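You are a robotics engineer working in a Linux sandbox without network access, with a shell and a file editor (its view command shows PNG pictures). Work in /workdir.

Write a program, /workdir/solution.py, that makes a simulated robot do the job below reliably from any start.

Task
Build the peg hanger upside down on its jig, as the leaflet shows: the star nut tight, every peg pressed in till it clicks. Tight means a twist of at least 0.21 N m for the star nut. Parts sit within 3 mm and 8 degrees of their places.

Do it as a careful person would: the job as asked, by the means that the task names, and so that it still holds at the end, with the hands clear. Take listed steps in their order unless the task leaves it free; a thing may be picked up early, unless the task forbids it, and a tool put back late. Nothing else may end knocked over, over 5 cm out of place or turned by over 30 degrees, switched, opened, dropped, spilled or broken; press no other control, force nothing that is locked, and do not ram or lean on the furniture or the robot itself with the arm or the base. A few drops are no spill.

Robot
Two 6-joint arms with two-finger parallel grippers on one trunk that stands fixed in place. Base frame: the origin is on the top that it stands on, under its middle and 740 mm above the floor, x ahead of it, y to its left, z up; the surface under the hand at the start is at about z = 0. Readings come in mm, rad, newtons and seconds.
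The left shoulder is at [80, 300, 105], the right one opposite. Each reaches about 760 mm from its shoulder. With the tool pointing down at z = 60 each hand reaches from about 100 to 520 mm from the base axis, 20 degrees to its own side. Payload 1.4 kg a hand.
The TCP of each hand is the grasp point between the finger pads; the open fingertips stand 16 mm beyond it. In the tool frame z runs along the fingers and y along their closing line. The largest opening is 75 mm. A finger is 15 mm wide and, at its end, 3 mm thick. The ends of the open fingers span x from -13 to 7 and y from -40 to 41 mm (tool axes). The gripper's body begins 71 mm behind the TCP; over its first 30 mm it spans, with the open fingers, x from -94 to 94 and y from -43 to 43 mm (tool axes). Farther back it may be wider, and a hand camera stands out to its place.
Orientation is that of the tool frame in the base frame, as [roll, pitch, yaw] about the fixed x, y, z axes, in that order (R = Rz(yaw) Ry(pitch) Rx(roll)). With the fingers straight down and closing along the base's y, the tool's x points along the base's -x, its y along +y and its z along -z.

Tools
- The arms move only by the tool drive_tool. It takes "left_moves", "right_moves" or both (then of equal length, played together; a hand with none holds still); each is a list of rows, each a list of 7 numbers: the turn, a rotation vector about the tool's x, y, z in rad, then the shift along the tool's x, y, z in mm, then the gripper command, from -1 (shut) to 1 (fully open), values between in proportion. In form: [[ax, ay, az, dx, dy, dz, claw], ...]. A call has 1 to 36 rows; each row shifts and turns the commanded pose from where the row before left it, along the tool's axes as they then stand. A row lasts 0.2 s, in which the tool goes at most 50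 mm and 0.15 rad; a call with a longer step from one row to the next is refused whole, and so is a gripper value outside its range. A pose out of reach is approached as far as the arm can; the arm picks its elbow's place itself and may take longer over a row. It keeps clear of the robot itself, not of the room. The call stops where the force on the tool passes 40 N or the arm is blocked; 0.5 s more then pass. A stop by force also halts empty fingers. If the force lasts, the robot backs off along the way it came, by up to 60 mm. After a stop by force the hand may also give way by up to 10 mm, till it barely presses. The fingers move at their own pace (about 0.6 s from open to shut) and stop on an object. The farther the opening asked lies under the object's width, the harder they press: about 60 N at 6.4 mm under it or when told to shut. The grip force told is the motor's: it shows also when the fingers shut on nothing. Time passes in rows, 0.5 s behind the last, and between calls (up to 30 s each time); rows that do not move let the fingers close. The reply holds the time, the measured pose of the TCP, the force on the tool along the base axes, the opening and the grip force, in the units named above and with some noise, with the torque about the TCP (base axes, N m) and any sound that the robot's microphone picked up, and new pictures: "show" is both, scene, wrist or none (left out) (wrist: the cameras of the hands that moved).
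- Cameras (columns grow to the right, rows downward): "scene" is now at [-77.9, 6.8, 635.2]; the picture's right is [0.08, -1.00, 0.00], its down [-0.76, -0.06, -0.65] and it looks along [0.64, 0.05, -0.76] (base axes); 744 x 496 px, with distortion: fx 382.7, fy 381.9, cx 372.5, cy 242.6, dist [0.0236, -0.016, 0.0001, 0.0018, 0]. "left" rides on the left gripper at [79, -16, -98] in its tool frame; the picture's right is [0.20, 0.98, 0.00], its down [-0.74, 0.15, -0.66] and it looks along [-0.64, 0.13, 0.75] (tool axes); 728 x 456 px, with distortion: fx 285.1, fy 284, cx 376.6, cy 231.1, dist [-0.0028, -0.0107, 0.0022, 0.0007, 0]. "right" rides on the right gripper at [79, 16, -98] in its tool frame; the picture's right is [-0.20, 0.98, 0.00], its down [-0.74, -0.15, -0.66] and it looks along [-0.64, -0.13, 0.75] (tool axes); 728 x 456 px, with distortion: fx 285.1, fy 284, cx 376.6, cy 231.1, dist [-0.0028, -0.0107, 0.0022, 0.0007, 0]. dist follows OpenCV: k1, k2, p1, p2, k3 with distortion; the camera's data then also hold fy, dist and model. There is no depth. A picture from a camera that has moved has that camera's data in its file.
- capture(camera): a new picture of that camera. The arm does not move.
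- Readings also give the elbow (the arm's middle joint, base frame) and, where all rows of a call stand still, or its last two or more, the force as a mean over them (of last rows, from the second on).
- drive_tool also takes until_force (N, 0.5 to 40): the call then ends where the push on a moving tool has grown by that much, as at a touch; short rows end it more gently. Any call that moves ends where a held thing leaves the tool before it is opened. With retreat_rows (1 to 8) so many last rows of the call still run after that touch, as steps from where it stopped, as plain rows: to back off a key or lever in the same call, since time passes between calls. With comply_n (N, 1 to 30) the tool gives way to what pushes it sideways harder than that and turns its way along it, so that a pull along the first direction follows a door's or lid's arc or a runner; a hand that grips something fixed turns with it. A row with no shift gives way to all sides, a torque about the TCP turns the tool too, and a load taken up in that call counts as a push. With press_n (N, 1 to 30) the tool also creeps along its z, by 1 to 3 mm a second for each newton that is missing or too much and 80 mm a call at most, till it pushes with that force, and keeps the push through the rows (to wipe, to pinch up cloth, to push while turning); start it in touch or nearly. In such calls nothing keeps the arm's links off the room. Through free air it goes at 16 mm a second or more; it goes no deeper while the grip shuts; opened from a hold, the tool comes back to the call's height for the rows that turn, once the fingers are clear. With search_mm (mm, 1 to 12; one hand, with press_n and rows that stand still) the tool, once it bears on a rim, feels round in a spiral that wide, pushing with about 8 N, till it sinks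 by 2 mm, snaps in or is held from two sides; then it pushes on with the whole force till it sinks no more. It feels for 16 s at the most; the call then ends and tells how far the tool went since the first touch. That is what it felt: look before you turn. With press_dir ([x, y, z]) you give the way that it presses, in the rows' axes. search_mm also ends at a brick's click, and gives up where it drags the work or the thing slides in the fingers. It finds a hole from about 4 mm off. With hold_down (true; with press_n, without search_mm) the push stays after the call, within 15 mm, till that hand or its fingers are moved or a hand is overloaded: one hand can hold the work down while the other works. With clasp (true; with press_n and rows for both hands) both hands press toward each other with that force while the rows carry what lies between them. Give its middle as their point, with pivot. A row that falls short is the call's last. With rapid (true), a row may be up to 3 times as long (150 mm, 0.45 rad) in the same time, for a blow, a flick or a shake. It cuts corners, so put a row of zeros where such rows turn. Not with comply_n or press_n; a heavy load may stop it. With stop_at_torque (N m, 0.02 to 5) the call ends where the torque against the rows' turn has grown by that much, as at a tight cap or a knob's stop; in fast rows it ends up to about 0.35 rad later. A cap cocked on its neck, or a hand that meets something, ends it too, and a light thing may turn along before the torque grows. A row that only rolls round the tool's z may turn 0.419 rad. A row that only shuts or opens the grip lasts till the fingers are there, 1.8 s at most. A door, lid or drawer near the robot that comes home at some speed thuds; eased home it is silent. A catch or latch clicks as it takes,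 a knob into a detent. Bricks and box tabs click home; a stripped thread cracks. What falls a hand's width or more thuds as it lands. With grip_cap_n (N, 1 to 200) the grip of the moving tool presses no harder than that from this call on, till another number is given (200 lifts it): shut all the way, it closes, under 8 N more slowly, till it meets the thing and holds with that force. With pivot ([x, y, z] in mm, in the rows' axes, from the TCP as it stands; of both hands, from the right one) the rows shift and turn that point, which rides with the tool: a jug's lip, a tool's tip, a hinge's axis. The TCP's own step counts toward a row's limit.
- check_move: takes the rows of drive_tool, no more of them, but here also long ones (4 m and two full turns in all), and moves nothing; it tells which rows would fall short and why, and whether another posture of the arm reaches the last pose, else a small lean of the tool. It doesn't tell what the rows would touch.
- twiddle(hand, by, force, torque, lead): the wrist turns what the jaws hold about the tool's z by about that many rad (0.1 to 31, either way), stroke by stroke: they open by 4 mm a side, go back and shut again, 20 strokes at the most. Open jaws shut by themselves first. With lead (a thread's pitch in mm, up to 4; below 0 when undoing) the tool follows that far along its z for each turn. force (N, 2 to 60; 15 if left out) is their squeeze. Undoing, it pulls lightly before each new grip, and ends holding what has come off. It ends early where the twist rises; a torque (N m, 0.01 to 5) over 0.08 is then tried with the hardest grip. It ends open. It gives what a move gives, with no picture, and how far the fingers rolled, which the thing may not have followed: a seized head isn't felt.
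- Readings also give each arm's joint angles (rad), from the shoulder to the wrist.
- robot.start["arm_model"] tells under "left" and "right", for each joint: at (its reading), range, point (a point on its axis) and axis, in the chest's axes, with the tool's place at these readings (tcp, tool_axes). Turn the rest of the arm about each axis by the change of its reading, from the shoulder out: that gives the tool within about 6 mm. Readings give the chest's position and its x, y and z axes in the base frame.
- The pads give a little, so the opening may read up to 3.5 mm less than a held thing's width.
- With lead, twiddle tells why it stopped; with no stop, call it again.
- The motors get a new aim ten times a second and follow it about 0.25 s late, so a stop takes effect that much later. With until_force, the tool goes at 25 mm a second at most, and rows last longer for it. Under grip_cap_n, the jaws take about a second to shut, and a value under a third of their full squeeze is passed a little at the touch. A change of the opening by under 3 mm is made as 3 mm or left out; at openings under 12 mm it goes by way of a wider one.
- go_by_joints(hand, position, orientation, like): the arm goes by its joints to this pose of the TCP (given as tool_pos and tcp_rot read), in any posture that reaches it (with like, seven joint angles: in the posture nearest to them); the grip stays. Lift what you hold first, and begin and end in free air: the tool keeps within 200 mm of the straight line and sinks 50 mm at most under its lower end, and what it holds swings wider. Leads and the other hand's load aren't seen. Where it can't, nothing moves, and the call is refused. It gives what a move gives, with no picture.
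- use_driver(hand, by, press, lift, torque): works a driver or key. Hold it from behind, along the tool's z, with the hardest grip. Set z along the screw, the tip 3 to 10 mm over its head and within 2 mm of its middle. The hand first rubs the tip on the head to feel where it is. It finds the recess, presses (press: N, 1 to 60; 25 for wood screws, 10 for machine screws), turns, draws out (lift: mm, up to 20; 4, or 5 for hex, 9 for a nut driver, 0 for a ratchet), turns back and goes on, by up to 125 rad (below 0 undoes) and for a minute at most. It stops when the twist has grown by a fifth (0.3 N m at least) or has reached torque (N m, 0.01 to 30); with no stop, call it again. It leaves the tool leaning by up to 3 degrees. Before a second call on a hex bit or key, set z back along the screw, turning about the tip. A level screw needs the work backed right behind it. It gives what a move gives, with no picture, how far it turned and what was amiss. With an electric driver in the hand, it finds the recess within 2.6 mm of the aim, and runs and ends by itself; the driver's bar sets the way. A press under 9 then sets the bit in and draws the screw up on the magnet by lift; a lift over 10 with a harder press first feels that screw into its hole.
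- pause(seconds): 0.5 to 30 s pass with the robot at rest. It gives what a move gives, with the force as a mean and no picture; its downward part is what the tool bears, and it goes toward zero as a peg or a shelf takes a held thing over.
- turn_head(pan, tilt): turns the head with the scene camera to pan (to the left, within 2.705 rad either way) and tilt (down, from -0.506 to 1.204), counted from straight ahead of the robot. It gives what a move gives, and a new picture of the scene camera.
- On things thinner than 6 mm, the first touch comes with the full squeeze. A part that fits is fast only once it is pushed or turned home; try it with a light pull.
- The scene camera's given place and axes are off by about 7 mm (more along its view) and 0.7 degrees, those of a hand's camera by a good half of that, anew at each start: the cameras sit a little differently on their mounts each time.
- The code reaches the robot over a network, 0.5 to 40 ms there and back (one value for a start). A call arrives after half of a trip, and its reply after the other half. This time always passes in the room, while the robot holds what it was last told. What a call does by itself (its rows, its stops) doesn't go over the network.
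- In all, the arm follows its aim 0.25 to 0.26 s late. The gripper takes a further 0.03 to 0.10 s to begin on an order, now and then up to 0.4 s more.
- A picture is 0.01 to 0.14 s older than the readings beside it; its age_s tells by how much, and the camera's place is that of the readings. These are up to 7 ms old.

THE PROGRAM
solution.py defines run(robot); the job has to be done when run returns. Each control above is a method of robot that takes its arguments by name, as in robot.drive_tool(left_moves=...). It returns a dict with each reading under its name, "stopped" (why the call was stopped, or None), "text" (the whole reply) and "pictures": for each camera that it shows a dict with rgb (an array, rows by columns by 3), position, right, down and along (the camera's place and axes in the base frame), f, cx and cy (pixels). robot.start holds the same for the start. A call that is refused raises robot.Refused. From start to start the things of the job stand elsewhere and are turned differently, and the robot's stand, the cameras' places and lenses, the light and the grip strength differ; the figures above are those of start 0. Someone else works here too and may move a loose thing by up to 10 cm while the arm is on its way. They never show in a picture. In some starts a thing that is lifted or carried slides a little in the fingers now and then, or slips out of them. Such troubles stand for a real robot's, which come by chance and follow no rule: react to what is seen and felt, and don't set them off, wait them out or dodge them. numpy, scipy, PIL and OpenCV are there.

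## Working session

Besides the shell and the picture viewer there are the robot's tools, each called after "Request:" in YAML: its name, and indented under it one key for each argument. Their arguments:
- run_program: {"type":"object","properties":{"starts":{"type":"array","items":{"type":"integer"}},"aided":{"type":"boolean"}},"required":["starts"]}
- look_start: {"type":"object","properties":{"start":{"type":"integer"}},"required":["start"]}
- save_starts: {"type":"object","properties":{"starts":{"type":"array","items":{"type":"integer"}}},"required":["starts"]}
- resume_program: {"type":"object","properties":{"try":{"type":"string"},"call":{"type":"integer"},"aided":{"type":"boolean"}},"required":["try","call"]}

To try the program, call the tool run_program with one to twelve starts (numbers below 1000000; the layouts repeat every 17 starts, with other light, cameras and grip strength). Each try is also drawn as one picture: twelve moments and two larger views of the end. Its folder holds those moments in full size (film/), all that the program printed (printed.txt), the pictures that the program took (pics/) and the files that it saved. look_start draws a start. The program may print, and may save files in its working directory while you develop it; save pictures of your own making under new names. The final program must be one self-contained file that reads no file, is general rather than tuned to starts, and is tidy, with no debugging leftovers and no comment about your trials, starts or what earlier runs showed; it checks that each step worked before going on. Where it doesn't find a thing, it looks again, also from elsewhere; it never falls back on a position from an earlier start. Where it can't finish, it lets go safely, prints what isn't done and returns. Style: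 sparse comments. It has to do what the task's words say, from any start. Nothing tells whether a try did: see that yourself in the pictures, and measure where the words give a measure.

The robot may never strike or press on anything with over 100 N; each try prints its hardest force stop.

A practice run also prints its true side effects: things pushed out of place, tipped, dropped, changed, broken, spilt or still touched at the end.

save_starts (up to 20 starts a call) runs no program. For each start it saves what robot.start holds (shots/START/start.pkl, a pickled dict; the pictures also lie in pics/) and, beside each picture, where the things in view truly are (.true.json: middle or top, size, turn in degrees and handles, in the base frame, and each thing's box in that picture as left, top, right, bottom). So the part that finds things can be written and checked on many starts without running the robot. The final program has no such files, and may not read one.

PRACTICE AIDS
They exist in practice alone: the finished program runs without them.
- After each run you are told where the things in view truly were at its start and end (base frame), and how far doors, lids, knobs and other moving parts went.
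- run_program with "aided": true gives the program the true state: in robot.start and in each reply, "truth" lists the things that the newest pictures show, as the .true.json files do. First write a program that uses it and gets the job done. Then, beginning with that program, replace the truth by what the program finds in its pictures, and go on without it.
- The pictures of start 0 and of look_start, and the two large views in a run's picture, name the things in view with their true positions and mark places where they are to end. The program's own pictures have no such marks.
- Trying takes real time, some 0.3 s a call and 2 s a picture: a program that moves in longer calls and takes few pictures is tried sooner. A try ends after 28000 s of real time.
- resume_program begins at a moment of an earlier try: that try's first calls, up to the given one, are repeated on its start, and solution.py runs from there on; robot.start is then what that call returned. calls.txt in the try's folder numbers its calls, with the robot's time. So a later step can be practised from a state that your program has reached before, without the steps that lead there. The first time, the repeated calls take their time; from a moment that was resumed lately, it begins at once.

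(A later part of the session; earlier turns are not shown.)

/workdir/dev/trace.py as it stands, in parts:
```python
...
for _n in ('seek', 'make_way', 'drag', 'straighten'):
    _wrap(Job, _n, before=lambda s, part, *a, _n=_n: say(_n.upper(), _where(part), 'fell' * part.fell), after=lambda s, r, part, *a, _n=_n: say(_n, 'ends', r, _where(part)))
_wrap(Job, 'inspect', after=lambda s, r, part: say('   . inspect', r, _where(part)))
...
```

```bash
cd /workdir && cat src/h_main.py
```

```text
# ---------------------------------------------------------------- the nut

class Spanner:
    """A hand that turns the nut, stroke by stroke."""
    TIGHT = .6

    def __init__(self, job):
        self.job, self.nut = job, job.all('nut')[0]
        obstacles, ways = Obstacles(job.standing(self.nut)), []
        for self.arm, self.lean in itertools.product(job.arms, np.arange(10, 41, 5) * DEG):
            radial = np.arctan2(*(job.hub[:3, 3] - BASE[self.arm.hand])[1::-1])
            headings = radial + np.arange(-120, 121, 10) * DEG
            costs = np.array([self.cost(heading, obstacles) for heading in headings])
            for span in (6, 12, 18):
                for k in range(span + 1, len(costs) - 1):
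                    cost = costs[k - span - 1:k + 2].max() + 60 / span + 8 * self.lean
                    ways.append((cost, self.arm, self.lean, headings[k], headings[k - span]))
        cost, self.arm, self.lean, self.first, self.last = min(ways, key=lambda way: way[0])
        if cost > HOPELESS:
            raise Trouble('no hand can turn the star nut')
        self.heading = self.start()

    @property
    def height(self):
        return self.nut.T[2, 3] - NUT_SEAT

    def grasp(self, heading):
        return Grasp((0, 0, 12), heading, self.lean, 33)

    def place(self):
        return pose(self.job.hub[:3, 3] * [1, 1, 0] + UP * self.nut.T[2, 3])

    def tool(self, heading, rise=0.):
        return shifted(self.place() @ self.grasp(heading).T, UP * rise)

    def cost(self, heading, obstacles):
        way = approach(self.arm, self.tool(heading), self.grasp(heading), 'nut', 6, obstacles)
        return way[0] + crowding(way[1].min()) if way else HOPELESS

    def start(self):
        """The heading at which the pads lie flat on two of the nut's lobes each."""
        return self.first + 10 * DEG - (self.first - yaw_of(self.nut.T) - 20 * DEG) % (60 * DEG)

    def get_on(self):
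        self.heading = self.start()
        self.job.reach_round(self.arm, self.nut, self.grasp(self.heading), self.place)

    def get_off(self):
        self.job.withdraw(self.arm, clear_above('nut'))
        self.job.look(self.arm)

    def swing(self, heading, rise=0.):
        count = int(abs(heading - self.heading) / .124) + 1
        between = np.linspace(self.heading, heading, count + 1)[1:]
        self.heading = heading
        return self.arm.follow([inverse(self.arm.hand, self.tool(h, rise)) for h in between], 16)

    def twist(self, reply):
        return reply[self.arm.hand + '_moment'][2]

    def stroke(self, push):
        """One stroke, cut short where the twist shows that the nut is tight; tells whether it is."""
        near = self.height < 2
        self.swing(self.start())
        self.arm.settle(self.tool(self.heading), .8 if near else 1.6)
        self.arm.shut()
        if not 27 < self.arm.gap < 38:
            raise Trouble('missed the star nut')
        twist = 0.
        while self.heading > self.last + 1e-3:
            turn = -min((60 if not near else 20 if twist < .25 else 6) * DEG, self.heading - self.last)
            self.nut.T = self.nut.T @ upright(0, 0, PITCH * turn / (2 * np.pi), turn)
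            twist = self.twist(self.swing(self.heading + turn, -push))
            if twist > self.TIGHT and np.mean([self.twist(self.job.link.call('pause', seconds=.5)) for _ in range(2)]) > self.TIGHT - .05:
                return True
        return False

    def ease(self):
        """Takes the twist off the wrist."""
        self.arm.play([self.arm.aim + (self.arm.reading - self.arm.aim) * k for k in (.5, 1)])
        self.heading += apart(self.tool(self.heading), self.arm.T)[5]

    def screw(self, height):
        """Screws the nut down to a height, or till it is tight: then it stays gripped."""
        push = .8
        for number in range(45):
            if self.height < height:
                return False
            before = self.height
            if self.stroke(push):
                self.ease()
                return True
            if self.height < 2:
                self.ease()
            self.arm.open(50)
            if number % 4 == 0 or self.height < 2.5:
                self.job.look(self.arm)
                push = 3. if self.height > max(before + .5, 5) else .8
        raise Trouble('the star nut does not get tight')


# ---------------------------------------------------------------- the job

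class Job(Handler):
    def __init__(self, robot):
        super().__init__(robot)
        self.calibrated, self.tight, self.squared, self.seat, self.tries = [], False, False, None, 0

    def seats(self, kind):
        """The free seats for a kind of part, each as the list of poses in which the part may sit there."""
        if kind == 'bar':
            seats = [[self.hub @ T @ upright(PIN_AT, 0, BAR_SEAT)] for T in QUARTERS]
        elif kind in SOCKET_AT:
            seats = [[bar.T @ upright(SOCKET_AT[kind], 0, SOCKET_TOP, yaw) for yaw in (0, np.pi)] for bar in self.all('bar')]
        elif kind == 'green':
            seats = [[pose(apply(self.all('nut')[0].T, UP * NUT_TOP), self.hub[:3, :3]) @ T for T in QUARTERS]]
        else:
            z = NUT_SEAT if kind == 'nut' else DISC_SEAT
            seats = [[self.hub @ upright(0, 0, z, yaw * DEG) for yaw in range(0, 360, 20)]]
        return [seat for seat in seats if all(norm((t.T - seat[0])[:2, 3]) > 12 for t in self.all(kind, 'placed'))]

    def seat_near(self, kind, T):
        """The seat's pose that is most like T."""
        return min(itertools.chain(*self.seats(kind)), key=lambda S: norm(offset(S, T) * [1, 1, 1, 20, 20, 20]))

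    def seat_ways(self, keys, part):
        seats = self.seats(part.kind)
        options = Options(keys, part.kind, seats, ENTRY[part.kind] + 9, self.standing(part))
        return [options.costs(j) for j in range(len(seats))]

    def onward_keys(self, part):
        return list(dict.fromkeys(itertools.chain(*self.seat_ways(list(itertools.product(self.arms, GRASPS[part.kind])), part))))

    def fetch(self, kind):
        """Takes up the next part of a kind, or does what has to come before that."""
        for part in self.all(kind, 'lost'):
            return self.seek(part)
        parts, seats = self.all(kind, 'loose'), self.seats(kind)
        for part in parts:
            if not part.checked and not self.inspect(part):
                raise Trouble(f'the {name_of(kind)} is not where it seemed to be')
        _, (part, j, arm, grasp) = plan_step(self.arms, parts, seats, self.standing(*parts))
        self.seat, self.tries = seats[j][0][:3, 3], 0
        if arm is None:
            return self.make_way(part, self.onward_keys(part))
        self.pick(arm, part, grasp)

    def set_aside(self, arm, anyhow=False):
        """Puts the held part down where it can be taken afresh; if need be, in a posture in which it will not stay."""
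        part = arm.held
        rests = [resting_on_table(part.kind, turn(a * DEG)) for turn in (rx, ry) for a in (-50, -20, 20, 50)] if anyhow else None
        _, _, T = self.best_rest(part, {held_key(arm): (0, None)}, self.onward_keys(part), rests)
        if T is None and not anyhow:
            return self.set_aside(arm, True)
        if T is None:
            raise Trouble(f'no place to put the {name_of(part.kind)} down')
        self.put_down(arm, T)

    def mount(self, arm):
        """Puts the held part in its seat."""
        part, self.tries = arm.held, self.tries + 1
        ways = [cheapest(ways) for ways in self.seat_ways([held_key(arm)], part) if ways]
        if not ways or self.tries > 3:
            return self.set_aside(arm)
        chosen = min(ways, key=lambda way: norm(way[2][:3, 3] - self.seat))[2]

        def place():
            return self.seat_near(part.kind, chosen)
        self.bring_over(arm, place, ENTRY[part.kind])
        if part.kind in PEG_HEIGHT:
            self.press_in(arm, self.find_mouth(arm, place))
        elif self.feel_in(arm, place()) > (ENTRY['nut'] - 3.5 if part.kind == 'nut' else 3):
            raise Trouble(f'the {name_of(part.kind)} does not go down on its seat')
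        seat = place()
        self.let_go(arm, 'placed')
        if part.kind in PEG_HEIGHT:
            base = min(self.all('nut' if part.kind == 'green' else 'bar'), key=lambda t: norm(t.middle - part.middle))
            part.T = pose(seat[:3, 3], part.T[:3, :3])
            part.base = base, inv(base.T) @ part.T
        else:
            self.confirm(arm, part, seat)
            part.level = None if part.kind == 'nut' else seat[2, 3]

    def confirm(self, arm, part, seat):
        """Sees that a part that has been let go is in its seat."""
        for swing in (0, .6, -.6):
            if swing:
                arm = self.view_of(part.middle, 170, swing)
            body = self.look(arm)[1].get(part)
            if body and body.found(25) and norm((part.T - seat)[:2, 3]) < 6 and tilt_of(part.T) < 7 * DEG:
                return
        part.state, part.fell = 'lost', True
        raise Trouble(f'the {name_of(part.kind)} did not stay in its seat')

    # -------- the pegs

    def find_mouth(self, arm, place):
        """Dabs the peg on its socket and around it till the stem lies lower than on the rim.
        On the rim it skids away from the wrist, so the nearer side comes first."""
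        self.touch_beside(arm, place, 2)
        touches, nearer = [arm.reading], rz(np.arctan2(*-arm.T[1::-1, 2]))
        for step in at_level(np.vstack([(0, 0), (1, 0), (0, 0), ring(1.2, 5)[1:], (2.4, 0)]), 0) @ nearer.T:
            self.hover(arm, shifted(place(), step), 1.5)
            self.look(arm, [.03] * 3 + [.001] * 3)
            arm.settle(self.tool_for(arm, shifted(place(), step), STEM + 2.5), .45, tip_of(arm), 4)
            found = self.dab(arm, shifted(place(), step))
            rim = np.mean(sorted(apply(arm.pose_at(reading), tip_of(arm))[2] for reading in touches)[-2:])
            if apply(arm.T, tip_of(arm))[2] < rim - .7:
                return found
            touches.append(arm.reading)
        raise Trouble(f'the {name_of(arm.held.kind)} does not find its socket')

    def press(self, arm, T, most):
        """Presses the held peg straight down, ever harder, till it clicks; tells whether it did."""
        def resting():
            return arm.as_read(inverse(arm.hand, self.tool_for(arm, T, max(self.height(arm, T), 0))))

        def push(force):
            return arm.play(arm.rows_to([resting() + force * press_lead(arm.hand, arm.q)], 20))
        clicked = False
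        for force in range(5, most + 1, 3):
            reply = push(force)
            clicked = bool(re.search('heard:.*(snap|click)', reply['text']))
            if clicked:
                push(force + 2)
            if clicked or fell_short(reply):
                break
        for _ in range(2):
            arm.play(arm.rows_to([resting()], 8))
        return clicked

    def press_in(self, arm, T):
        for most in (29, 38, 44):
            if self.press(arm, T, most):
                return
            if self.height(arm, T) > STEM - 3.5:
                break
        if self.height(arm, T) > 1.5:
            raise Trouble(f'the {name_of(arm.held.kind)} does not click in')

    # -------- the nut and the bars under it

    def turn_hanger(self, angle):
        turn = self.hub @ upright(0, 0, 0, angle) @ inv(self.hub)
        for thing in self.things:
            if thing.state == 'placed':
                thing.T = turn @ thing.T

    def crooked(self, bar):
        """How far a bar is turned from where it should lie before tightening, which drags it a little."""
        return wrap(yaw_of(bar.T) - yaw_of(self.hub), np.pi / 2) - .4 * DEG

    def askew(self, along=120.):
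        """How far the points at some length along the bars are turned from the jig's rails, taken together."""
        return np.mean([wrap(np.arctan2(*apply(inv(self.jig) @ bar.T, (along, 0, 0))[1::-1]), np.pi / 2) for bar in self.all('bar')])

    def square(self, arm):
        """Turns the whole hanger, by whatever of it the hand grips, till it lies square on the jig."""
        pads = np.outer((-.5, .5), (0, arm.gap, 0))
        for _ in range(4):
            self.look(arm)
            off, before = self.askew(), arm.T
            if abs(off) < .4 * DEG:
                break
            for _ in range(2):
                arm.track(self.hub @ upright(0, 0, 0, -off) @ inv(self.hub) @ before, .5)
            a, b = (apply(inv(self.hub) @ T, pads) for T in (before, arm.T))
            self.turn_hanger(np.cross(a, b)[:, 2].sum() / np.sum(a[:, :2] ** 2))

    def look_over(self):
        """Looks at the finished hanger, and turns it back by an outer peg if the pressing has left it askew."""
        for tries_left in (3, 2, 1, 0):
            for arm in itertools.islice(self.views_of([apply(self.hub, UP * PLATE_Z)], 240, (0, .6, -.6)), 1):
                self.look(arm)
                self.look(arm)
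            keys = list(itertools.product(self.arms, GRASPS['red']))
            _, key, peg = min([(*cheapest(self.ways(keys, peg, peg.T))[:2], peg) for peg in self.all('red')], key=lambda way: way[0])
            if abs(self.askew()) < .6 * DEG or key is None or not tries_left:
                break
            arm, grasp = key
            self.reach_round(arm, peg, grasp)
            arm.shut(15)
            self.square(arm)
            arm.open(grasp.opening)
            self.withdraw(arm, clear_above('red'))
        self.squared = True

    def straighten(self, bar):
        """Lines a bar up with the hub, between fingers that are closed to its width."""
        def place():
            return bar.T @ upright(0, 0, 0, -self.crooked(bar))
        grasps = [Grasp((x, 0, lowest_grip(lean) + 1), heading, lean, 23, abs(lean - .1) * 3)
                  for x in (85, 100) for heading in (0, np.pi) for lean in np.arange(-20, 51, 10) * DEG]
        _, key, _ = cheapest(self.ways(list(itertools.product(self.arms, grasps)), bar, place()))
        if key is None:
            return
        arm, grasp = key
        self.reach_round(arm, bar, grasp, place)
        arm.open(16)
        arm.play([arm.aim])
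        for _ in range(4):
            bar.T = place()
            self.look(arm)
            if abs(self.crooked(bar)) < .45 * DEG:
                break
            goal = place() @ inv(bar.T) @ arm.T
            arm.track(goal, 0)
            arm.settle(goal, .35, tries=2)
        arm.open(grasp.opening)
        self.withdraw(arm, clear_above('bar'))

    def tighten(self):
        spanner, hub = Spanner(self), self.all('hub')[0]
        spanner.get_on()
        tight = spanner.screw(1.2)
        if not tight:
            spanner.get_off()
            # The disc hides the hub, but the bars' holes sit on its pins.
            hub.T, hub.state = upright(*hub.T[:2, 3], 0, yaw_of(self.jig) + .8 * self.askew(0)), 'fixed'
            try:
                for bar in self.all('bar'):
                    if abs(self.crooked(bar)) > .7 * DEG:
                        self.straighten(bar)
            finally:
                hub.state = 'placed'
            spanner.get_on()
            tight = spanner.screw(-3)
        if tight:
            self.square(spanner.arm)
            spanner.ease()
        spanner.arm.open(50)
        spanner.get_off()
        self.tight = tight and spanner.height < 2.5
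        if not self.tight:
            raise Trouble('the star nut is not tight down on the disc')
        spanner.nut.level = NUT_SEAT + .3

    # -------- the whole

    def get_ready(self):
        if not self.things:
            self.find_jig()
        if self.table is None:
            for arm in self.arms:
                self.park(arm)
            self.survey()
        for arm in self.arms[::-1]:
            if arm not in self.calibrated:
                self.calibrate(arm)
                self.calibrated.append(arm)
        self.all('hub')[0].state = 'placed'

    def left_to_do(self):
        steps = []
        for kind, count in COUNT.items():
            steps += [kind] * (count - len(self.all(kind, 'placed'))) + ['tighten'] * (kind == 'nut' and not self.tight)
        return steps + ['square'] * (not self.squared)

    def advance(self):
        step, holder = self.left_to_do()[0], next((arm for arm in self.arms if arm.held), None)
        if len(self.calibrated) < len(self.arms):
            self.get_ready()
        elif holder:
            self.mount(holder)
        elif step == 'tighten':
            self.tighten()
        elif step == 'square':
            self.look_over()
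        else:
            self.fetch(step)

    def back_off(self):
        """Takes a hand that is among things up into free air."""
        arm = self.busy
        if arm:
            if not arm.held:
                arm.open(min(arm.gap + 14, 50) if arm.claw < -.5 else arm.gap)
            self.withdraw(arm, 45)

    def build(self):
        left, patience = None, 0
        while self.left_to_do():
            patience = patience - 1 if self.left_to_do() == left else 30
            left = self.left_to_do()
            if patience < 0:
                break
            try:
                self.back_off()
                self.advance()
            except Trouble as trouble:
                print('Trying again:', trouble)
                patience -= 2

    def finish(self):
        for arm in self.arms * 3:
            try:
                self.back_off()
                if arm.held:
                    self.set_aside(arm)
                self.park(arm)
            except Trouble as trouble:
                print('While clearing up:', trouble)
        words = dict(tighten='tightening the star nut', square='setting the hanger square on its jig')
        left = [words.get(step) or name_of(step) for step in self.left_to_do()]
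        print('Not done: ' + ', '.join(left) if left else 'The peg hanger is built.')


def run(robot):
    job = Job(robot)
    try:
        job.build()
    finally:
        job.finish()
```

```bash
cd /workdir && sed -i "s/'fell' \* part.fell/'fell' * bool(part.fell)/" dev/trace.py && ./build.sh && python dev/lint.py | tail -6 && cat src/g_job.py
```

```text
unused local .0 in genexpr
unused local words in finish
unused globals {'grasps_of', 'peg_shape', 'finger_shape', 'run'}
unused attrs set()
unknown attrs set()
long lines [] lines 2366


# ---------------------------------------------------------------- handling parts

def name_of(kind):
    return dict(bar='hanger arm', disc='lock disc', nut='star nut').get(kind, kind + ' peg')


def tip_of(arm):
    """The point of the held part that enters its seat, in the tool's axes."""
    return apply(arm.hold, UP * -STEM * (arm.held.kind in PEG_HEIGHT))


def held_key(arm):
    grasp = Grasp(np.zeros(3), 0, 0, arm.gap + 1.5, spare=14)
    grasp.T = inv(arm.hold)
    return arm, grasp


class Handler(Bench):
    """Finds parts, takes them up and sets them down."""

    def view_of(self, target, distance, swing=0.):
        """Brings the camera of the better placed hand over a point; returns that arm."""
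        (_, q), arm = min([(viewpoint(arm, target, Obstacles(self.standing()), distance, swing), arm)
                           for arm in self.arms], key=lambda entry: entry[0][0])
        self.take_turn(arm)
        arm.open(Arm.WIDEST)
        self.go(arm, q)
        return arm

    def hand_search_view(self, arm):
        view, _ = self.look(arm)
        view.T = arm.T @ arm.mount
        view.hide_balls(self.other(arm).balls())
        return view

    def rests(self, part):
        if not part.fell:
            return [np.eye(4)]
        lying = [shifted(rest, UP * z) for rest in rests_of(part.kind) for z in (0, STAND_TOP, JIG_Z + 3)]
        return lying + [pose(UP * STAND_TOP)] * (part.kind in PEG_HEIGHT)

    def views_of(self, targets, distance, swings=(0,)):
        """Brings a camera over each of the targets from each side, where that can be done; yields its arm."""
        for target, swing in itertools.product(targets, swings):
            try:
                arm = self.view_of(target, distance, swing)
            except Trouble:
                continue
            yield arm

    def inspect(self, part):
        """Looks at a loose part from near by; tells whether it is there."""
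        found = False
        for number, arm in enumerate(self.views_of([part.middle], 180, (0, .7, -.7))):
            if part.fell or number and not found:
                part.state = 'lost'
                for seen in self.spot(self.hand_search_view(arm), part.kind, 1, part.middle, 50, self.rests(part)):
                    part.T = seen.T
                part.state = 'loose'
            body = self.look(arm)[1].get(part)
            found = body is not None and body.found(25)
            if part.checked:
                break
        part.checked, part.state = found, 'loose' if found else 'lost'
        level = STAND_TOP * (part.kind in PEG_HEIGHT)
        if found and tilt_of(part.T) < .1 and abs(part.T[2, 3] - level) < 3:
            part.fell, part.level = False, level
        return found

    def search_views(self, last):
        """Views that may show a part that was last seen at a point: from over there, from the head, then from all round."""
        for arm in self.views_of([last * [1, 1, 0] + UP * 40], 260):
            yield self.hand_search_view(arm), last, 350
        for arm in self.arms:
            self.park(arm)
        for view in self.scene_views():
            self.align_scene(view)
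            yield view, self.hub[:3, 3], 600
        around = [X for X in at_level(np.vstack([ring(230, 8), ring(400, 12)]) + self.hub[:2, 3], 0) if self.on_table(X, 100)]
        for arm in self.views_of(sorted(around, key=lambda X: norm(X - last)), 280):
            yield self.hand_search_view(arm), arm.T[:3, 3], 400

    def seek(self, part):
        """Finds a part that is not where it was thought to be."""
        last = part.T
        for view, near, within in self.search_views(part.middle):
            if part.in_stand:
                if not self.follow_stand(view):
                    continue
                if self.inspect(part):
                    return
                part.fell = True
            for found in self.spot(view, part.kind, 3, near, within, self.rests(part)):
                if sum(norm(found.middle - place) < 25 for place in part.sought) < 2:
                    part.T, part.level, part.state, part.checked = found.T, found.level, 'loose', False
                    if self.inspect(part):
                        return
                    part.sought.append(found.middle)
                    break
        part.T, part.fell = last, True
        raise Trouble(f'the {name_of(part.kind)} is not to be found')

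    def see_again(self, arm, part):
        """Makes sure that a loose part has not been moved; a hidden peg is judged by those beside it."""
        shown = {thing: body for thing, body in self.look(arm)[1].items() if body.seen >= 25}
        signs = [shown[part]] if part in shown else [body for thing, body in shown.items() if thing.in_stand and part.in_stand]
        if part.state == 'loose' and signs and not any(body.found() for body in signs):
            part.state = 'lost'
            raise Trouble(f'the {name_of(part.kind)} is not where it was')

    def reach_round(self, arm, part, grasp, place=None):
        """Brings the open fingers round a part, or round the place (a function) where it ought to be."""
        def goal(height=0.):
            return shifted((place() if place else part.T) @ grasp.T, UP * height)

        def over(height):
            return arm.lifted(inverse(arm.hand, goal()), goal(height)[2, 3])
        part.tries.append((arm.hand, grasp.T[:3, :3]))
        self.take_turn(arm)
        arm.open(grasp.opening)
        clear = clear_above(part.kind)
        if part.state == 'loose':
            self.go(arm, over(85))
            self.see_again(arm, part)
            arm.follow([over(85), over(clear)], 20)
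        else:
            self.go(arm, over(clear))
        self.see_again(arm, part)
        self.busy = arm
        arm.follow([over(clear), over((clear + 13) / 2), over(13)], 10)
        for height in (8, 4, 0):
            arm.track(goal(height))
        arm.settle(goal(), .9)

    def withdraw(self, arm, rise):
        self.busy = None
        arm.follow([arm.lifted(arm.q, arm.T[2, 3] + z) for z in (10, 25, rise + 15)], 10)

    def pick(self, arm, part, grasp):
        self.reach_round(arm, part, grasp)
        start, hold = arm.T, inv(arm.T) @ part.T
        arm.shut()
        if abs(arm.gap - grasp.width + 1.5) > 4:
            part.checked = False
            raise Trouble(f'missed the {name_of(part.kind)}')
        arm.held, part.state = part, 'held'
        arm.holds_at(hold)
        if part.kind in PEG_HEIGHT and tilt_of(part.T) < .2:
            arm.slide(shifted(start, UP * (STEM + 4)), 5)
        arm.follow([arm.lifted(arm.q, start[2, 3] + 45)], 15)
        self.busy = None
        self.see_hold(arm, [1.5, 1.5, 1.5, .03, .05, .03])

    def see_hold(self, arm, slack=None):
        """Looks with a hand that holds a part, and looks harder if the part has slid in the fingers."""
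        view, bodies = self.look(arm, slack)
        if bodies[arm.held].support > .62:
            return
        trials, holds = [], [arm.hold] + [arm.hold @ pose(arm.held.shape.middle * [2, 2, 0], rz(np.pi))] * (arm.held.kind == 'bar')
        for hold, x, z, turn in itertools.product(holds, (0, -5, 5), (0, -5, 5), (0, -.15, .15, -.35, .35)):
            body = self.held_body(arm, pose((x, 0, z), ry(turn)) @ hold, [4, .7, 4, .03, .15, .03])
            fit(view, [body], (10, 5, 3), steady=True)
            trials.append(body)
        best = max(trials, key=lambda body: body.support * body.seen ** .3)
        if best.found() and best.support > bodies[arm.held].support + .05:
            arm.holds_at(arm.mount @ best.T)
        elif bodies[arm.held].support < .35:
            raise Trouble(f'cannot make out the {name_of(arm.held.kind)} in the hand')

    def tool_for(self, arm, T, height=0.):
        return shifted(T, UP * height) @ inv(arm.hold)

    def height(self, arm, T):
        return (arm.T @ arm.hold - T)[2, 3]

    def bring_over(self, arm, place, entry):
        """Brings the held part just over the pose that the function place tells, from entry mm above it."""
        near = inverse(arm.hand, self.tool_for(arm, place(), entry + 9))
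        self.go(arm, arm.lifted(near, forward(arm.hand, near)[2, 3] + 25))
        self.see_hold(arm)
        self.busy = arm
        arm.slide(self.tool_for(arm, place(), entry + 12), 8)
        for height in (9, 6.5, 4):
            arm.track(self.tool_for(arm, place(), entry + height))
        self.see_hold(arm)

    def hover(self, arm, T, tolerance=.6):
        """Holds the part just over the mouth of its seat."""
        goal = self.tool_for(arm, T, ENTRY[arm.held.kind] + 2.5)
        if self.height(arm, T) < ENTRY[arm.held.kind] + 1:
            arm.track(shifted(arm.T, UP * (goal - arm.T)[2, 3]), 0)
        arm.track(goal)
        arm.settle(goal, tolerance, tip_of(arm), 4)

    def dab(self, arm, T):
        """Sets the part lightly on the mouth of its seat; returns the seat as the part then tells it."""
        for depth, gain in ((.5, .5), (3, .2), (5.5, 0)):
            arm.track(self.tool_for(arm, T, ENTRY[arm.held.kind] - depth), gain, upward=0)
        return shifted(T, (arm.T @ arm.hold - T)[:3, 3] * [.6, .6, 0])

    def touch_beside(self, arm, place, aside):
        """Sets a peg's stem down beside its hole, which tells how far from the camera the peg is."""
        for _ in range(3):
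            sight = (place() - arm.T @ arm.mount)[:3, 3]
            beside = shifted(place(), unit(np.cross(sight, UP)) * (STEM_RADIUS[arm.held.kind] + aside))
            self.hover(arm, beside, 1.2)
            self.dab(arm, beside)
            self.look(arm)
            tip = apply(arm.T, tip_of(arm))
            sight = unit(tip - (arm.T @ arm.mount)[:3, 3])
            farther = (place()[2, 3] - tip[2]) / sight[2]
            arm.hold = inv(arm.T) @ shifted(arm.T @ arm.hold, sight * np.clip(farther, -5, 5))
            if abs(farther) < 4:
                break

    def lower(self, arm, T):
        """Lowers a part that has found the mouth of its seat, and wiggles it where it sticks; the nut stops on its thread."""
        wiggle = at_level(ring(2, 6 * (arm.held.kind != 'nut')), 0)
        for height in [*np.arange(ENTRY[arm.held.kind] - 8, 0, -5), -1.5, -3]:
            for step in [np.zeros(3), *wiggle]:
                arm.track(self.tool_for(arm, shifted(T, step), height), .2, upward=0)
                if self.height(arm, T) < max(height, 0) + 3.5:
                    break
            else:
                return

    def feel_in(self, arm, T):
        """Dabs the held part on its seat and around it till it sinks in, then lowers it; returns the height left."""
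        for step in at_level(np.vstack([(0, 0), ring(1.3, 6), ring(2.5, 10)]), 0):
            self.hover(arm, shifted(T, step))
            found = self.dab(arm, shifted(T, step))
            if self.height(arm, T) < ENTRY[arm.held.kind] - 2.8:
                self.lower(arm, found)
                break
        return self.height(arm, T)

    def let_go(self, arm, state):
        part, arm.held = arm.held, None
        part.T, part.state, part.fell, part.level = arm.T @ arm.hold, state, False, None
        arm.open(arm.gap + 14)
        self.withdraw(arm, clear_above(part.kind))

    def resting_places(self, part, rests):
        """Free poses in which a part could be set down: in holes of the stand, and on the table."""
        stand, obstacles = self.all('stand')[0].resting, Obstacles(self.standing(part))
        holes = [stand @ pose(hole) for radius, hole in self.holes if radius >= STEM_RADIUS.get(part.kind, np.inf)]
        holes = [T for T in holes if all(norm((t.T - T)[:3, 3]) > 12 for t in self.standing(part) if t.kind in PEG_HEIGHT)]
        spots = [BASE[hand] + rz(SIDE[hand] * angle * DEG) @ (r, 0, 0)
                 for hand in HANDS for angle in range(-75, 46, 20) for r in (200, 280, 360)]
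        spots = [spot for spot in spots if self.on_table(spot) and obstacles.gaps(np.r_[spot + UP * 60, 0][None]).min() > 59]
        spots = sorted(spots, key=lambda spot: norm(spot - part.middle))[:8]
        yaws, middle = np.arange(8) * np.pi / 4, part.shape.middle
        lying = [upright(*spot, yaw) @ shifted(rest, apply(rest, middle) * [-1, -1, 0])
                 for spot in spots for yaw in yaws for rest in rests]
        return ([T @ upright(0, 0, 0, yaw) for T in holes for yaw in yaws]
                + [T for T in lying if obstacles.gaps(moved_balls(T, part.shape.balls))[:-1].min() > 12])

    def put_down(self, arm, T):
        part = arm.held
        standing = part.kind in PEG_HEIGHT and tilt_of(T) < .2
        ground = self.all('stand' if standing else 'jig')[0]
        within = inv(ground.resting) @ T

        def place():
            return ground.resting @ within
        self.bring_over(arm, place, STEM * standing)
        if not standing:
            for height in (1.5, -1.5):
                arm.track(self.tool_for(arm, place(), height), .3, upward=0)
        else:
            self.touch_beside(arm, place, 7)
            if self.feel_in(arm, place()) > 4:
                self.holes = [(radius, hole) for radius, hole in self.holes if norm(hole - within[:3, 3]) > 12]
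                raise Trouble(f'the {name_of(part.kind)} does not go into the stand')
        self.let_go(arm, 'loose')
        part.T, part.level, part.fell, part.checked = place(), T[2, 3], tilt_of(T) > .2, False

    def ways(self, keys, part, T):
        ways = Options(keys, part.kind, [[T]], pick_rise(part.kind), self.standing(part)).costs()
        return {key: (cost + part.dislike(*key), T) for key, (cost, T) in ways.items()}

    def best_rest(self, part, keys, onward, rests=None):
        """Where to set a part down by one of the keys (a dict of ways), so that one of the onward ones can take it."""
        best = HOPELESS, None, None
        for T in self.resting_places(part, rests or rests_of(part.kind)):
            cost, key, _ = cheapest({key: (way[0] + keys[key][0], T) for key, way in self.ways(keys, part, T).items()})
            if cost < best[0]:
                otherwise = 100 + 100 * tilt_of(T) + 200 * (tilt_of(T) > tilt_of(part.T) - .5)
                best = min(best, (cost + min(cheapest(self.ways(onward, part, T))[0], otherwise), key, T), key=lambda way: way[0])
        return best

    def all_keys(self, part):
        return list(itertools.product(self.arms, GRASPS[part.kind] + odd_grasps_of(part.kind)))

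    def make_way(self, part, onward):
        """Moves a part to where one of the onward (arm, grasp) pairs can take it."""
        cost, key, T = self.best_rest(part, self.ways(self.all_keys(part), part, part.T), onward)
        if cost > 100 and tilt_of(part.T) < .2 and self.drag(part, onward):
            return
        if key is None:
            raise Trouble(f'no hand can get at the {name_of(part.kind)}')
        self.pick(key[0], part, key[1])
        self.put_down(key[0], T)

    def drag(self, part, onward):
        """Draws a part over the table with the tips of the shut fingers, if that is of use."""
        def merit(T):
            return min(cheapest(self.ways(onward, part, T))[0], 20 + cheapest(self.ways(self.all_keys(part), part, T))[0])
        obstacles, balls = Obstacles(self.standing(part)), moved_balls(part.T, part.shape.balls)
        gaps = np.minimum(obstacles.gaps(balls), 10) - 1
        shifts = [d for d in at_level(np.vstack([ring(r, 12) for r in (45, 80, 120)]), 0) if self.on_table(part.middle + d)
                  and all(np.all(obstacles.gaps(balls + np.r_[k * d, 0]) > gaps) for k in (.2, .4, .6, .8, 1))]
        costs = [merit(shifted(part.T, d)) + norm(d) / 40 for d in shifts]
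        touches = self.ways(list(itertools.product(self.arms, touches_of(part.kind))), part, part.T)
        for cost, d in sorted(zip(costs, shifts), key=lambda entry: entry[0]):
            there = self.ways(touches, part, shifted(part.T, d))
            _, key, _ = cheapest({key: (way[0] + touches[key][0], None) for key, way in there.items()})
            if key and cost < HOPELESS:
                arm, touch = key
                self.reach_round(arm, part, touch)
                start = shifted(part.T @ touch.T, -2 * UP)
                path = [inverse(arm.hand, shifted(start, d * k)) for k in np.linspace(0, 1, 8)]
                arm.follow([q + 6 * press_lead(arm.hand, q) for q in path], 6)
                part.T, part.checked = shifted(part.T, d), False
                arm.follow(path[-1:], 8)
                self.withdraw(arm, 30)
                return True
        return False
```

```bash
cd /workdir && cat src/e_plan.py
```

```text
# ---------------------------------------------------------------- planning

class Thing:
    """Something on the table. Its state is fixed, loose, lost, held or placed; level is the height at which it rests."""

    def __init__(self, kind, T, state='loose'):
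        self.kind, self.shape, self.T, self.state = kind, SHAPES[kind], T, state
        self.checked = self.fell = False
        self.level, self.base = T[2, 3], None
        self.tries, self.sought = [], []

    @property
    def middle(self):
        return apply(self.T, self.shape.middle)

    @property
    def resting(self):
        return self.T if self.fell or self.level is None else upright(*self.T[:2, 3], self.level, yaw_of(self.T))

    @property
    def in_stand(self):
        return self.kind in PEG_HEIGHT and self.state in ('loose', 'lost') and not self.fell

    def dislike(self, arm, grasp):
        """A cost that grows with each earlier try to take the thing in much the same way."""
        return 5 * sum(hand == arm.hand and np.sum(R * grasp.T[:3, :3]) > 2.9 for hand, R in self.tries) ** 2


class Grasp:
    """Where the TCP lies in a part's axes, how wide the part is there, and how little that is liked."""

    def __init__(self, point, heading, lean, width, cost=0., spare=17., roll=0.):
        R = pointing(heading, lean) @ rz(roll)
        self.T, self.width, self.lean = pose(point - R @ [-1, 0, 6], R), width, lean
        self.opening, self.cost = width + spare, cost


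def lowest_grip(lean):
    """The lowest that the middle of the pads may be over a surface."""
    return 1.5 + 10 * np.cos(lean) + max(8 * np.sin(lean), -12 * np.sin(lean))


def grasps_of(kind):
    leans = np.r_[-30, -20, -10, 0:51:5] * DEG
    if kind == 'bar':
        return [Grasp((x, 0, lowest_grip(lean)), heading, lean, 16, cost + abs(lean - .1) * 3 + heading * .2)
                for x, cost in ((36, 0), (48, .3), (80, 1.5)) for heading in (0, np.pi) for lean in leans[1:]]
    if kind in ('disc', 'nut'):
        floor, width = (4.6, 26) if kind == 'disc' else (0, 33)
        return [Grasp((0, 0, floor + lowest_grip(lean)), heading, lean, width, abs(lean - .2) * 3)
                for heading in np.arange(12) * 30 * DEG for lean in leans]
    height = PEG_HEIGHT[kind]
    deep = [((0, 0, z * height), lean, cost, 17) for lean in leans for z, cost in ((.4, 0), (.56, .5))]
    shallow = [((-4, 0, z * height), lean * DEG, 3, 12) for lean, z in ((0, .66), (35, .45), (45, .45), (50, .45))]
    return [Grasp(rz(heading) @ point, heading, lean, width, cost + more + abs(lean - .3) * 3, spare)
            for heading, width, more in zip(np.arange(4) * np.pi / 2, (16, PEG_WIDTH[kind]) * 2, (.5, 0) * 2)
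            for point, lean, cost, spare in deep + shallow]


def odd_grasps_of(kind):
    """Grasps that are only good for moving a part to a better place or posture."""
    if kind == 'bar':
        return [Grasp((x, 0, lowest_grip(lean)), heading, lean, 16, 2, 13)
                for x in (0, 15, 100) for heading in (0, np.pi) for lean in np.arange(-30, 51, 15) * DEG]
    if kind == 'nut':
        return [Grasp((0, 0, 11), k * np.pi / 6, lean * DEG, 33) for k in range(12) for lean in (70, 90, 110, 135, 160)]
    return [Grasp(rz(k * np.pi / 2) @ (-4, 0, .45 * PEG_HEIGHT[kind]), k * np.pi / 2, lean * DEG, PEG_WIDTH[kind] if k % 2 else 16, 0, 14)
            for k in range(4) for lean in (65, 80, 100, 115, 130) if kind in PEG_HEIGHT]


def touches_of(kind):
    """Poses of the shut fingers with their tips just over the top of a part."""
    points = dict(bar=[(x, 0, BAR_TOP) for x in (15, 40, 90, 105)], disc=at_level(ring(31, 12), 4.6), nut=[(0, 0, NUT_TOP)])
    postures = [(lean, 0) for lean in (-20, -10, 5, 20, 35, 45)] + list(itertools.product((25, 55), (90, -90)))
    tips, touches = at_level(oblong(-6, 6, -3, 3), 7.5), []
    for point, heading, (lean, roll) in itertools.product(points.get(kind, ()), np.arange(12) * np.pi / 6, np.radians(postures)):
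        corners = tips @ (pointing(heading, lean) @ rz(roll)).T
        lowest = corners[np.argsort(corners[:, 2])[:2]].mean(0)
        touches.append(Grasp(point + UP * 2 - lowest, heading, lean, 0, abs(lean) + abs(roll), 0, roll))
    return touches


COUNT = dict(bar=4, disc=1, nut=1, yellow=4, red=4, green=1)
GRASPS = {kind: grasps_of(kind) for kind in COUNT}
ENTRY = dict(bar=PLATE_Z + PIN_HEIGHT - BAR_SEAT, disc=STUD_Z - DISC_SEAT, nut=STUD_Z - NUT_SEAT,
             **{colour: STEM for colour in PEG_HEIGHT})
HOPELESS = 1000.


def clear_above(kind):
    """How far a hand rises to be clear of a part that it has let go."""
    return 22 + PEG_HEIGHT.get(kind, 20) * .7


def approach(arm, goal, grasp, kind, rise, obstacles):
    """The cost of coming down onto a TCP pose, the last rise mm without turning, and the gaps on that way."""
    path = [inverse(arm.hand, shifted(goal, UP * z)) for z in (0, rise / 2, rise)]
    room = min(map(arm.room, path))
    if room < 0.06 or kind in PEG_HEIGHT and rise > STEM + 5 and arm.room(path[0] + 34 * press_lead(arm.hand, path[0])) < .03:
        return None
    over = arm.lifted(path[-1], goal[2, 3] + max(rise, clear_above(kind)))
    if over is None:
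        return None
    both = np.vstack([hand_balls(arm.hand, grasp.opening), hand_balls(arm.hand, grasp.width)[:2 * len(FINGER_BALLS)]])
    # The fingertips are meant to come close to what the part lies on.
    both[:, 3] += np.where(both[:, 2] > 10, -3, np.where(both[:, 2] < -80, 4, 0))
    balls = np.vstack([arm_balls(arm.hand, q, both) for q in (*path, (path[-1] + over) / 2, over)])
    cramped = np.min(norm(balls[:, :3] - BASE[arm.hand] - 50 * UP) - balls[:, 3]) < 105
    reach = norm(goal[:2, 3] - BASE[arm.hand][:2])
    cost = (.15 / room) ** 2 + (reach / 450) ** 2 + 15 * cramped + 2 * max(abs(path[0][5]) - 1.2, 0) + abs(path[0][4])
    return cost, obstacles.gaps(balls)


def crowding(gap):
    return HOPELESS if gap < 1.5 else 8 / gap


class Options:
    """The ways in which each of some (arm, grasp) pairs can get at each of some places of a kind of part.
    A place is a list of poses that are as good as each other."""

    def __init__(self, keys, kind, places, rise, others):
        stand_ins = [Thing(kind, choices[0]) for choices in places]
        obstacles, self.ways = Obstacles(others + stand_ins), [[] for _ in places]
        for (arm, grasp), (i, choices) in itertools.product(keys, enumerate(places)):
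            for T in choices:
                way = approach(arm, T @ grasp.T, grasp, kind, rise, obstacles)
                if way:
                    cost, gaps = way
                    fixed = min(gaps[-1], *gaps[:len(others)])
                    if crowding(fixed) < HOPELESS:
                        self.ways[i].append(((arm, grasp), T, cost, fixed, gaps[len(others):-1]))

    def costs(self, i=0, present=()):
        """The cost and pose for each (arm, grasp) at place i, when the places in present are taken by parts."""
        found = {}
        for key, T, cost, fixed, gaps in self.ways[i]:
            cost += crowding(min([fixed] + [gaps[k] for k in present if k != i]))
            if cost < found.get(key, (HOPELESS,))[0]:
                found[key] = cost, T
        return found


def cheapest(ways):
    """The cost, (arm, grasp) and pose of the best of some ways."""
    return min([(cost + key[1].cost, key, T) for key, (cost, T) in ways.items()], key=lambda way: way[0], default=(HOPELESS, None, None))


def pick_rise(kind):
    return STEM + 4 if kind in PEG_HEIGHT else 6


def plan_step(arms, parts, seats, others):
    """The first move of the cheapest order that brings the parts to the seats: (part, seat's number, arm, grasp).
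    Arm and grasp are None if no single grasp will do."""
    kind = parts[0].kind
    keys = list(itertools.product(arms, GRASPS[kind]))
    picks = Options(keys, kind, [[part.T] for part in parts], pick_rise(kind), others)
    places = Options(keys, kind, seats, ENTRY[kind] + 9, others)

    @functools.cache
    def best(loose, free):
        if not loose:
            return 0, None
        moves, taken = [], set(range(len(seats))) - free
        for (i, pick), (j, place) in itertools.product([(i, picks.costs(i, loose)) for i in loose],
                                                       [(j, places.costs(j, taken)) for j in free]):
            direct = [(pick[key][0] + place[key][0] + key[1].cost + parts[i].dislike(*key), key)
                      for key in pick if key in place]
            detour = 40 + sum(min([cost for cost, _ in side.values()], default=200) for side in (pick, place))
            cost, key = min(direct + [(detour + len(loose) / 100, (None, None))], key=lambda move: move[0])
            moves.append((cost + best(loose - {i}, free - {j})[0], (parts[i], j, *key)))
        return min(moves, key=lambda move: move[0])
    return best(frozenset(range(len(parts))), frozenset(range(len(seats))))


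def path_margin(arm, path, obstacles, on_tool):
    """The least gap along a path of joint angles, less what is wanted there: more, the farther from its ends."""
    samples = [a + (b - a) * k for a, b in zip(path, path[1:])
               for k in np.linspace(0, 1, int(np.abs(b - a).max() / 0.035) + 2)]
    balls = [arm_balls(arm.hand, q, on_tool) for q in samples]
    gaps = np.array([min(obstacles.gaps(b).min(), 3 * fold_gap(arm.hand, q) - 25) for b, q in zip(balls, samples)])
    run = np.r_[0, np.cumsum([norm(b[0, :3] - a[0, :3]) for a, b in zip(balls, balls[1:])])]
    wanted = np.minimum(24, np.minimum(gaps[0] + .15 * run, gaps[-1] + .15 * (run[-1] - run)) - 2)
    return np.min(gaps - wanted), gaps[len(gaps) // 8:-len(gaps) // 8].min(initial=99)


def paths(arm, start, goal):
    """Paths of joint angles that rise, cross over and come down: the plain ones first."""
    top, dice = max(forward(arm.hand, q)[2, 3] for q in (start, goal)), np.random.default_rng(0)
    for inward, z in [(0, 0)] + list(itertools.product((0, 70, 150), top + np.array([0, 30, 60, 100, 150, 210]))):
        yield [start, arm.lifted(start, z, inward), arm.lifted(goal, z, inward), goal]
    for _ in range(120):
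        z, aside = top + dice.uniform(0, 150), dice.normal(0, .2, (2, 6)) * [1, .5, .5, .5, 1, 2] * dice.uniform(0, 1, (2, 1))
        yield [start, arm.lifted(start + aside[0], z), arm.lifted(goal + aside[1], z), goal]


def route(arm, goal, obstacles):
    """A path of joint angles to the goal, over the things on the table, and the step in which to follow it."""
    on_tool, tried = arm.on_tool(), []
    for path in paths(arm, arm.q, goal):
        if all(q is not None and arm.room(q) > .01 for q in path[1:-1]):
            margin, least = path_margin(arm, path, obstacles, on_tool)
            if margin >= 0:
                return path[1:], 38.
            tried.append((margin, least, path[1:]))
    _, least, path = max(tried, key=lambda entry: entry[0], default=(0, 0, None))
    if least < 3:
        raise Trouble(f'no free way for the {arm.hand} arm')
    return path, 12.


def viewpoint(arm, target, obstacles, distance, swing=0., gap=25.):
    """Joint angles from which the hand's camera sees the target from about that far, as steeply as it can."""
    radial = np.arctan2(*(target - BASE[arm.hand])[1::-1])
    sight = np.array([-np.sin(19 * DEG), .1 * SIDE[arm.hand], np.cos(19 * DEG)])
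    options = itertools.product(np.arange(0, 61, 4), (0, 20, -20, 40, -40, 65, -65), (0, 25, 50, 90, 140, 200))
    for lean, turn, extra in sorted(options, key=lambda o: o[0] + .6 * abs(o[1]) + .35 * o[2]):
        R = pointing(radial + swing + turn * DEG, lean * DEG)
        q = inverse(arm.hand, pose(target - R @ (arm.camera_seat[:3, 3] + sight * (distance + extra)), R))
        if arm.room(q) > 0.06 and obstacles.gaps(arm_balls(arm.hand, q, arm.on_tool())).min() > gap:
            return lean + .35 * extra + norm(target - BASE[arm.hand]) / 30, q
    return HOPELESS, None
```

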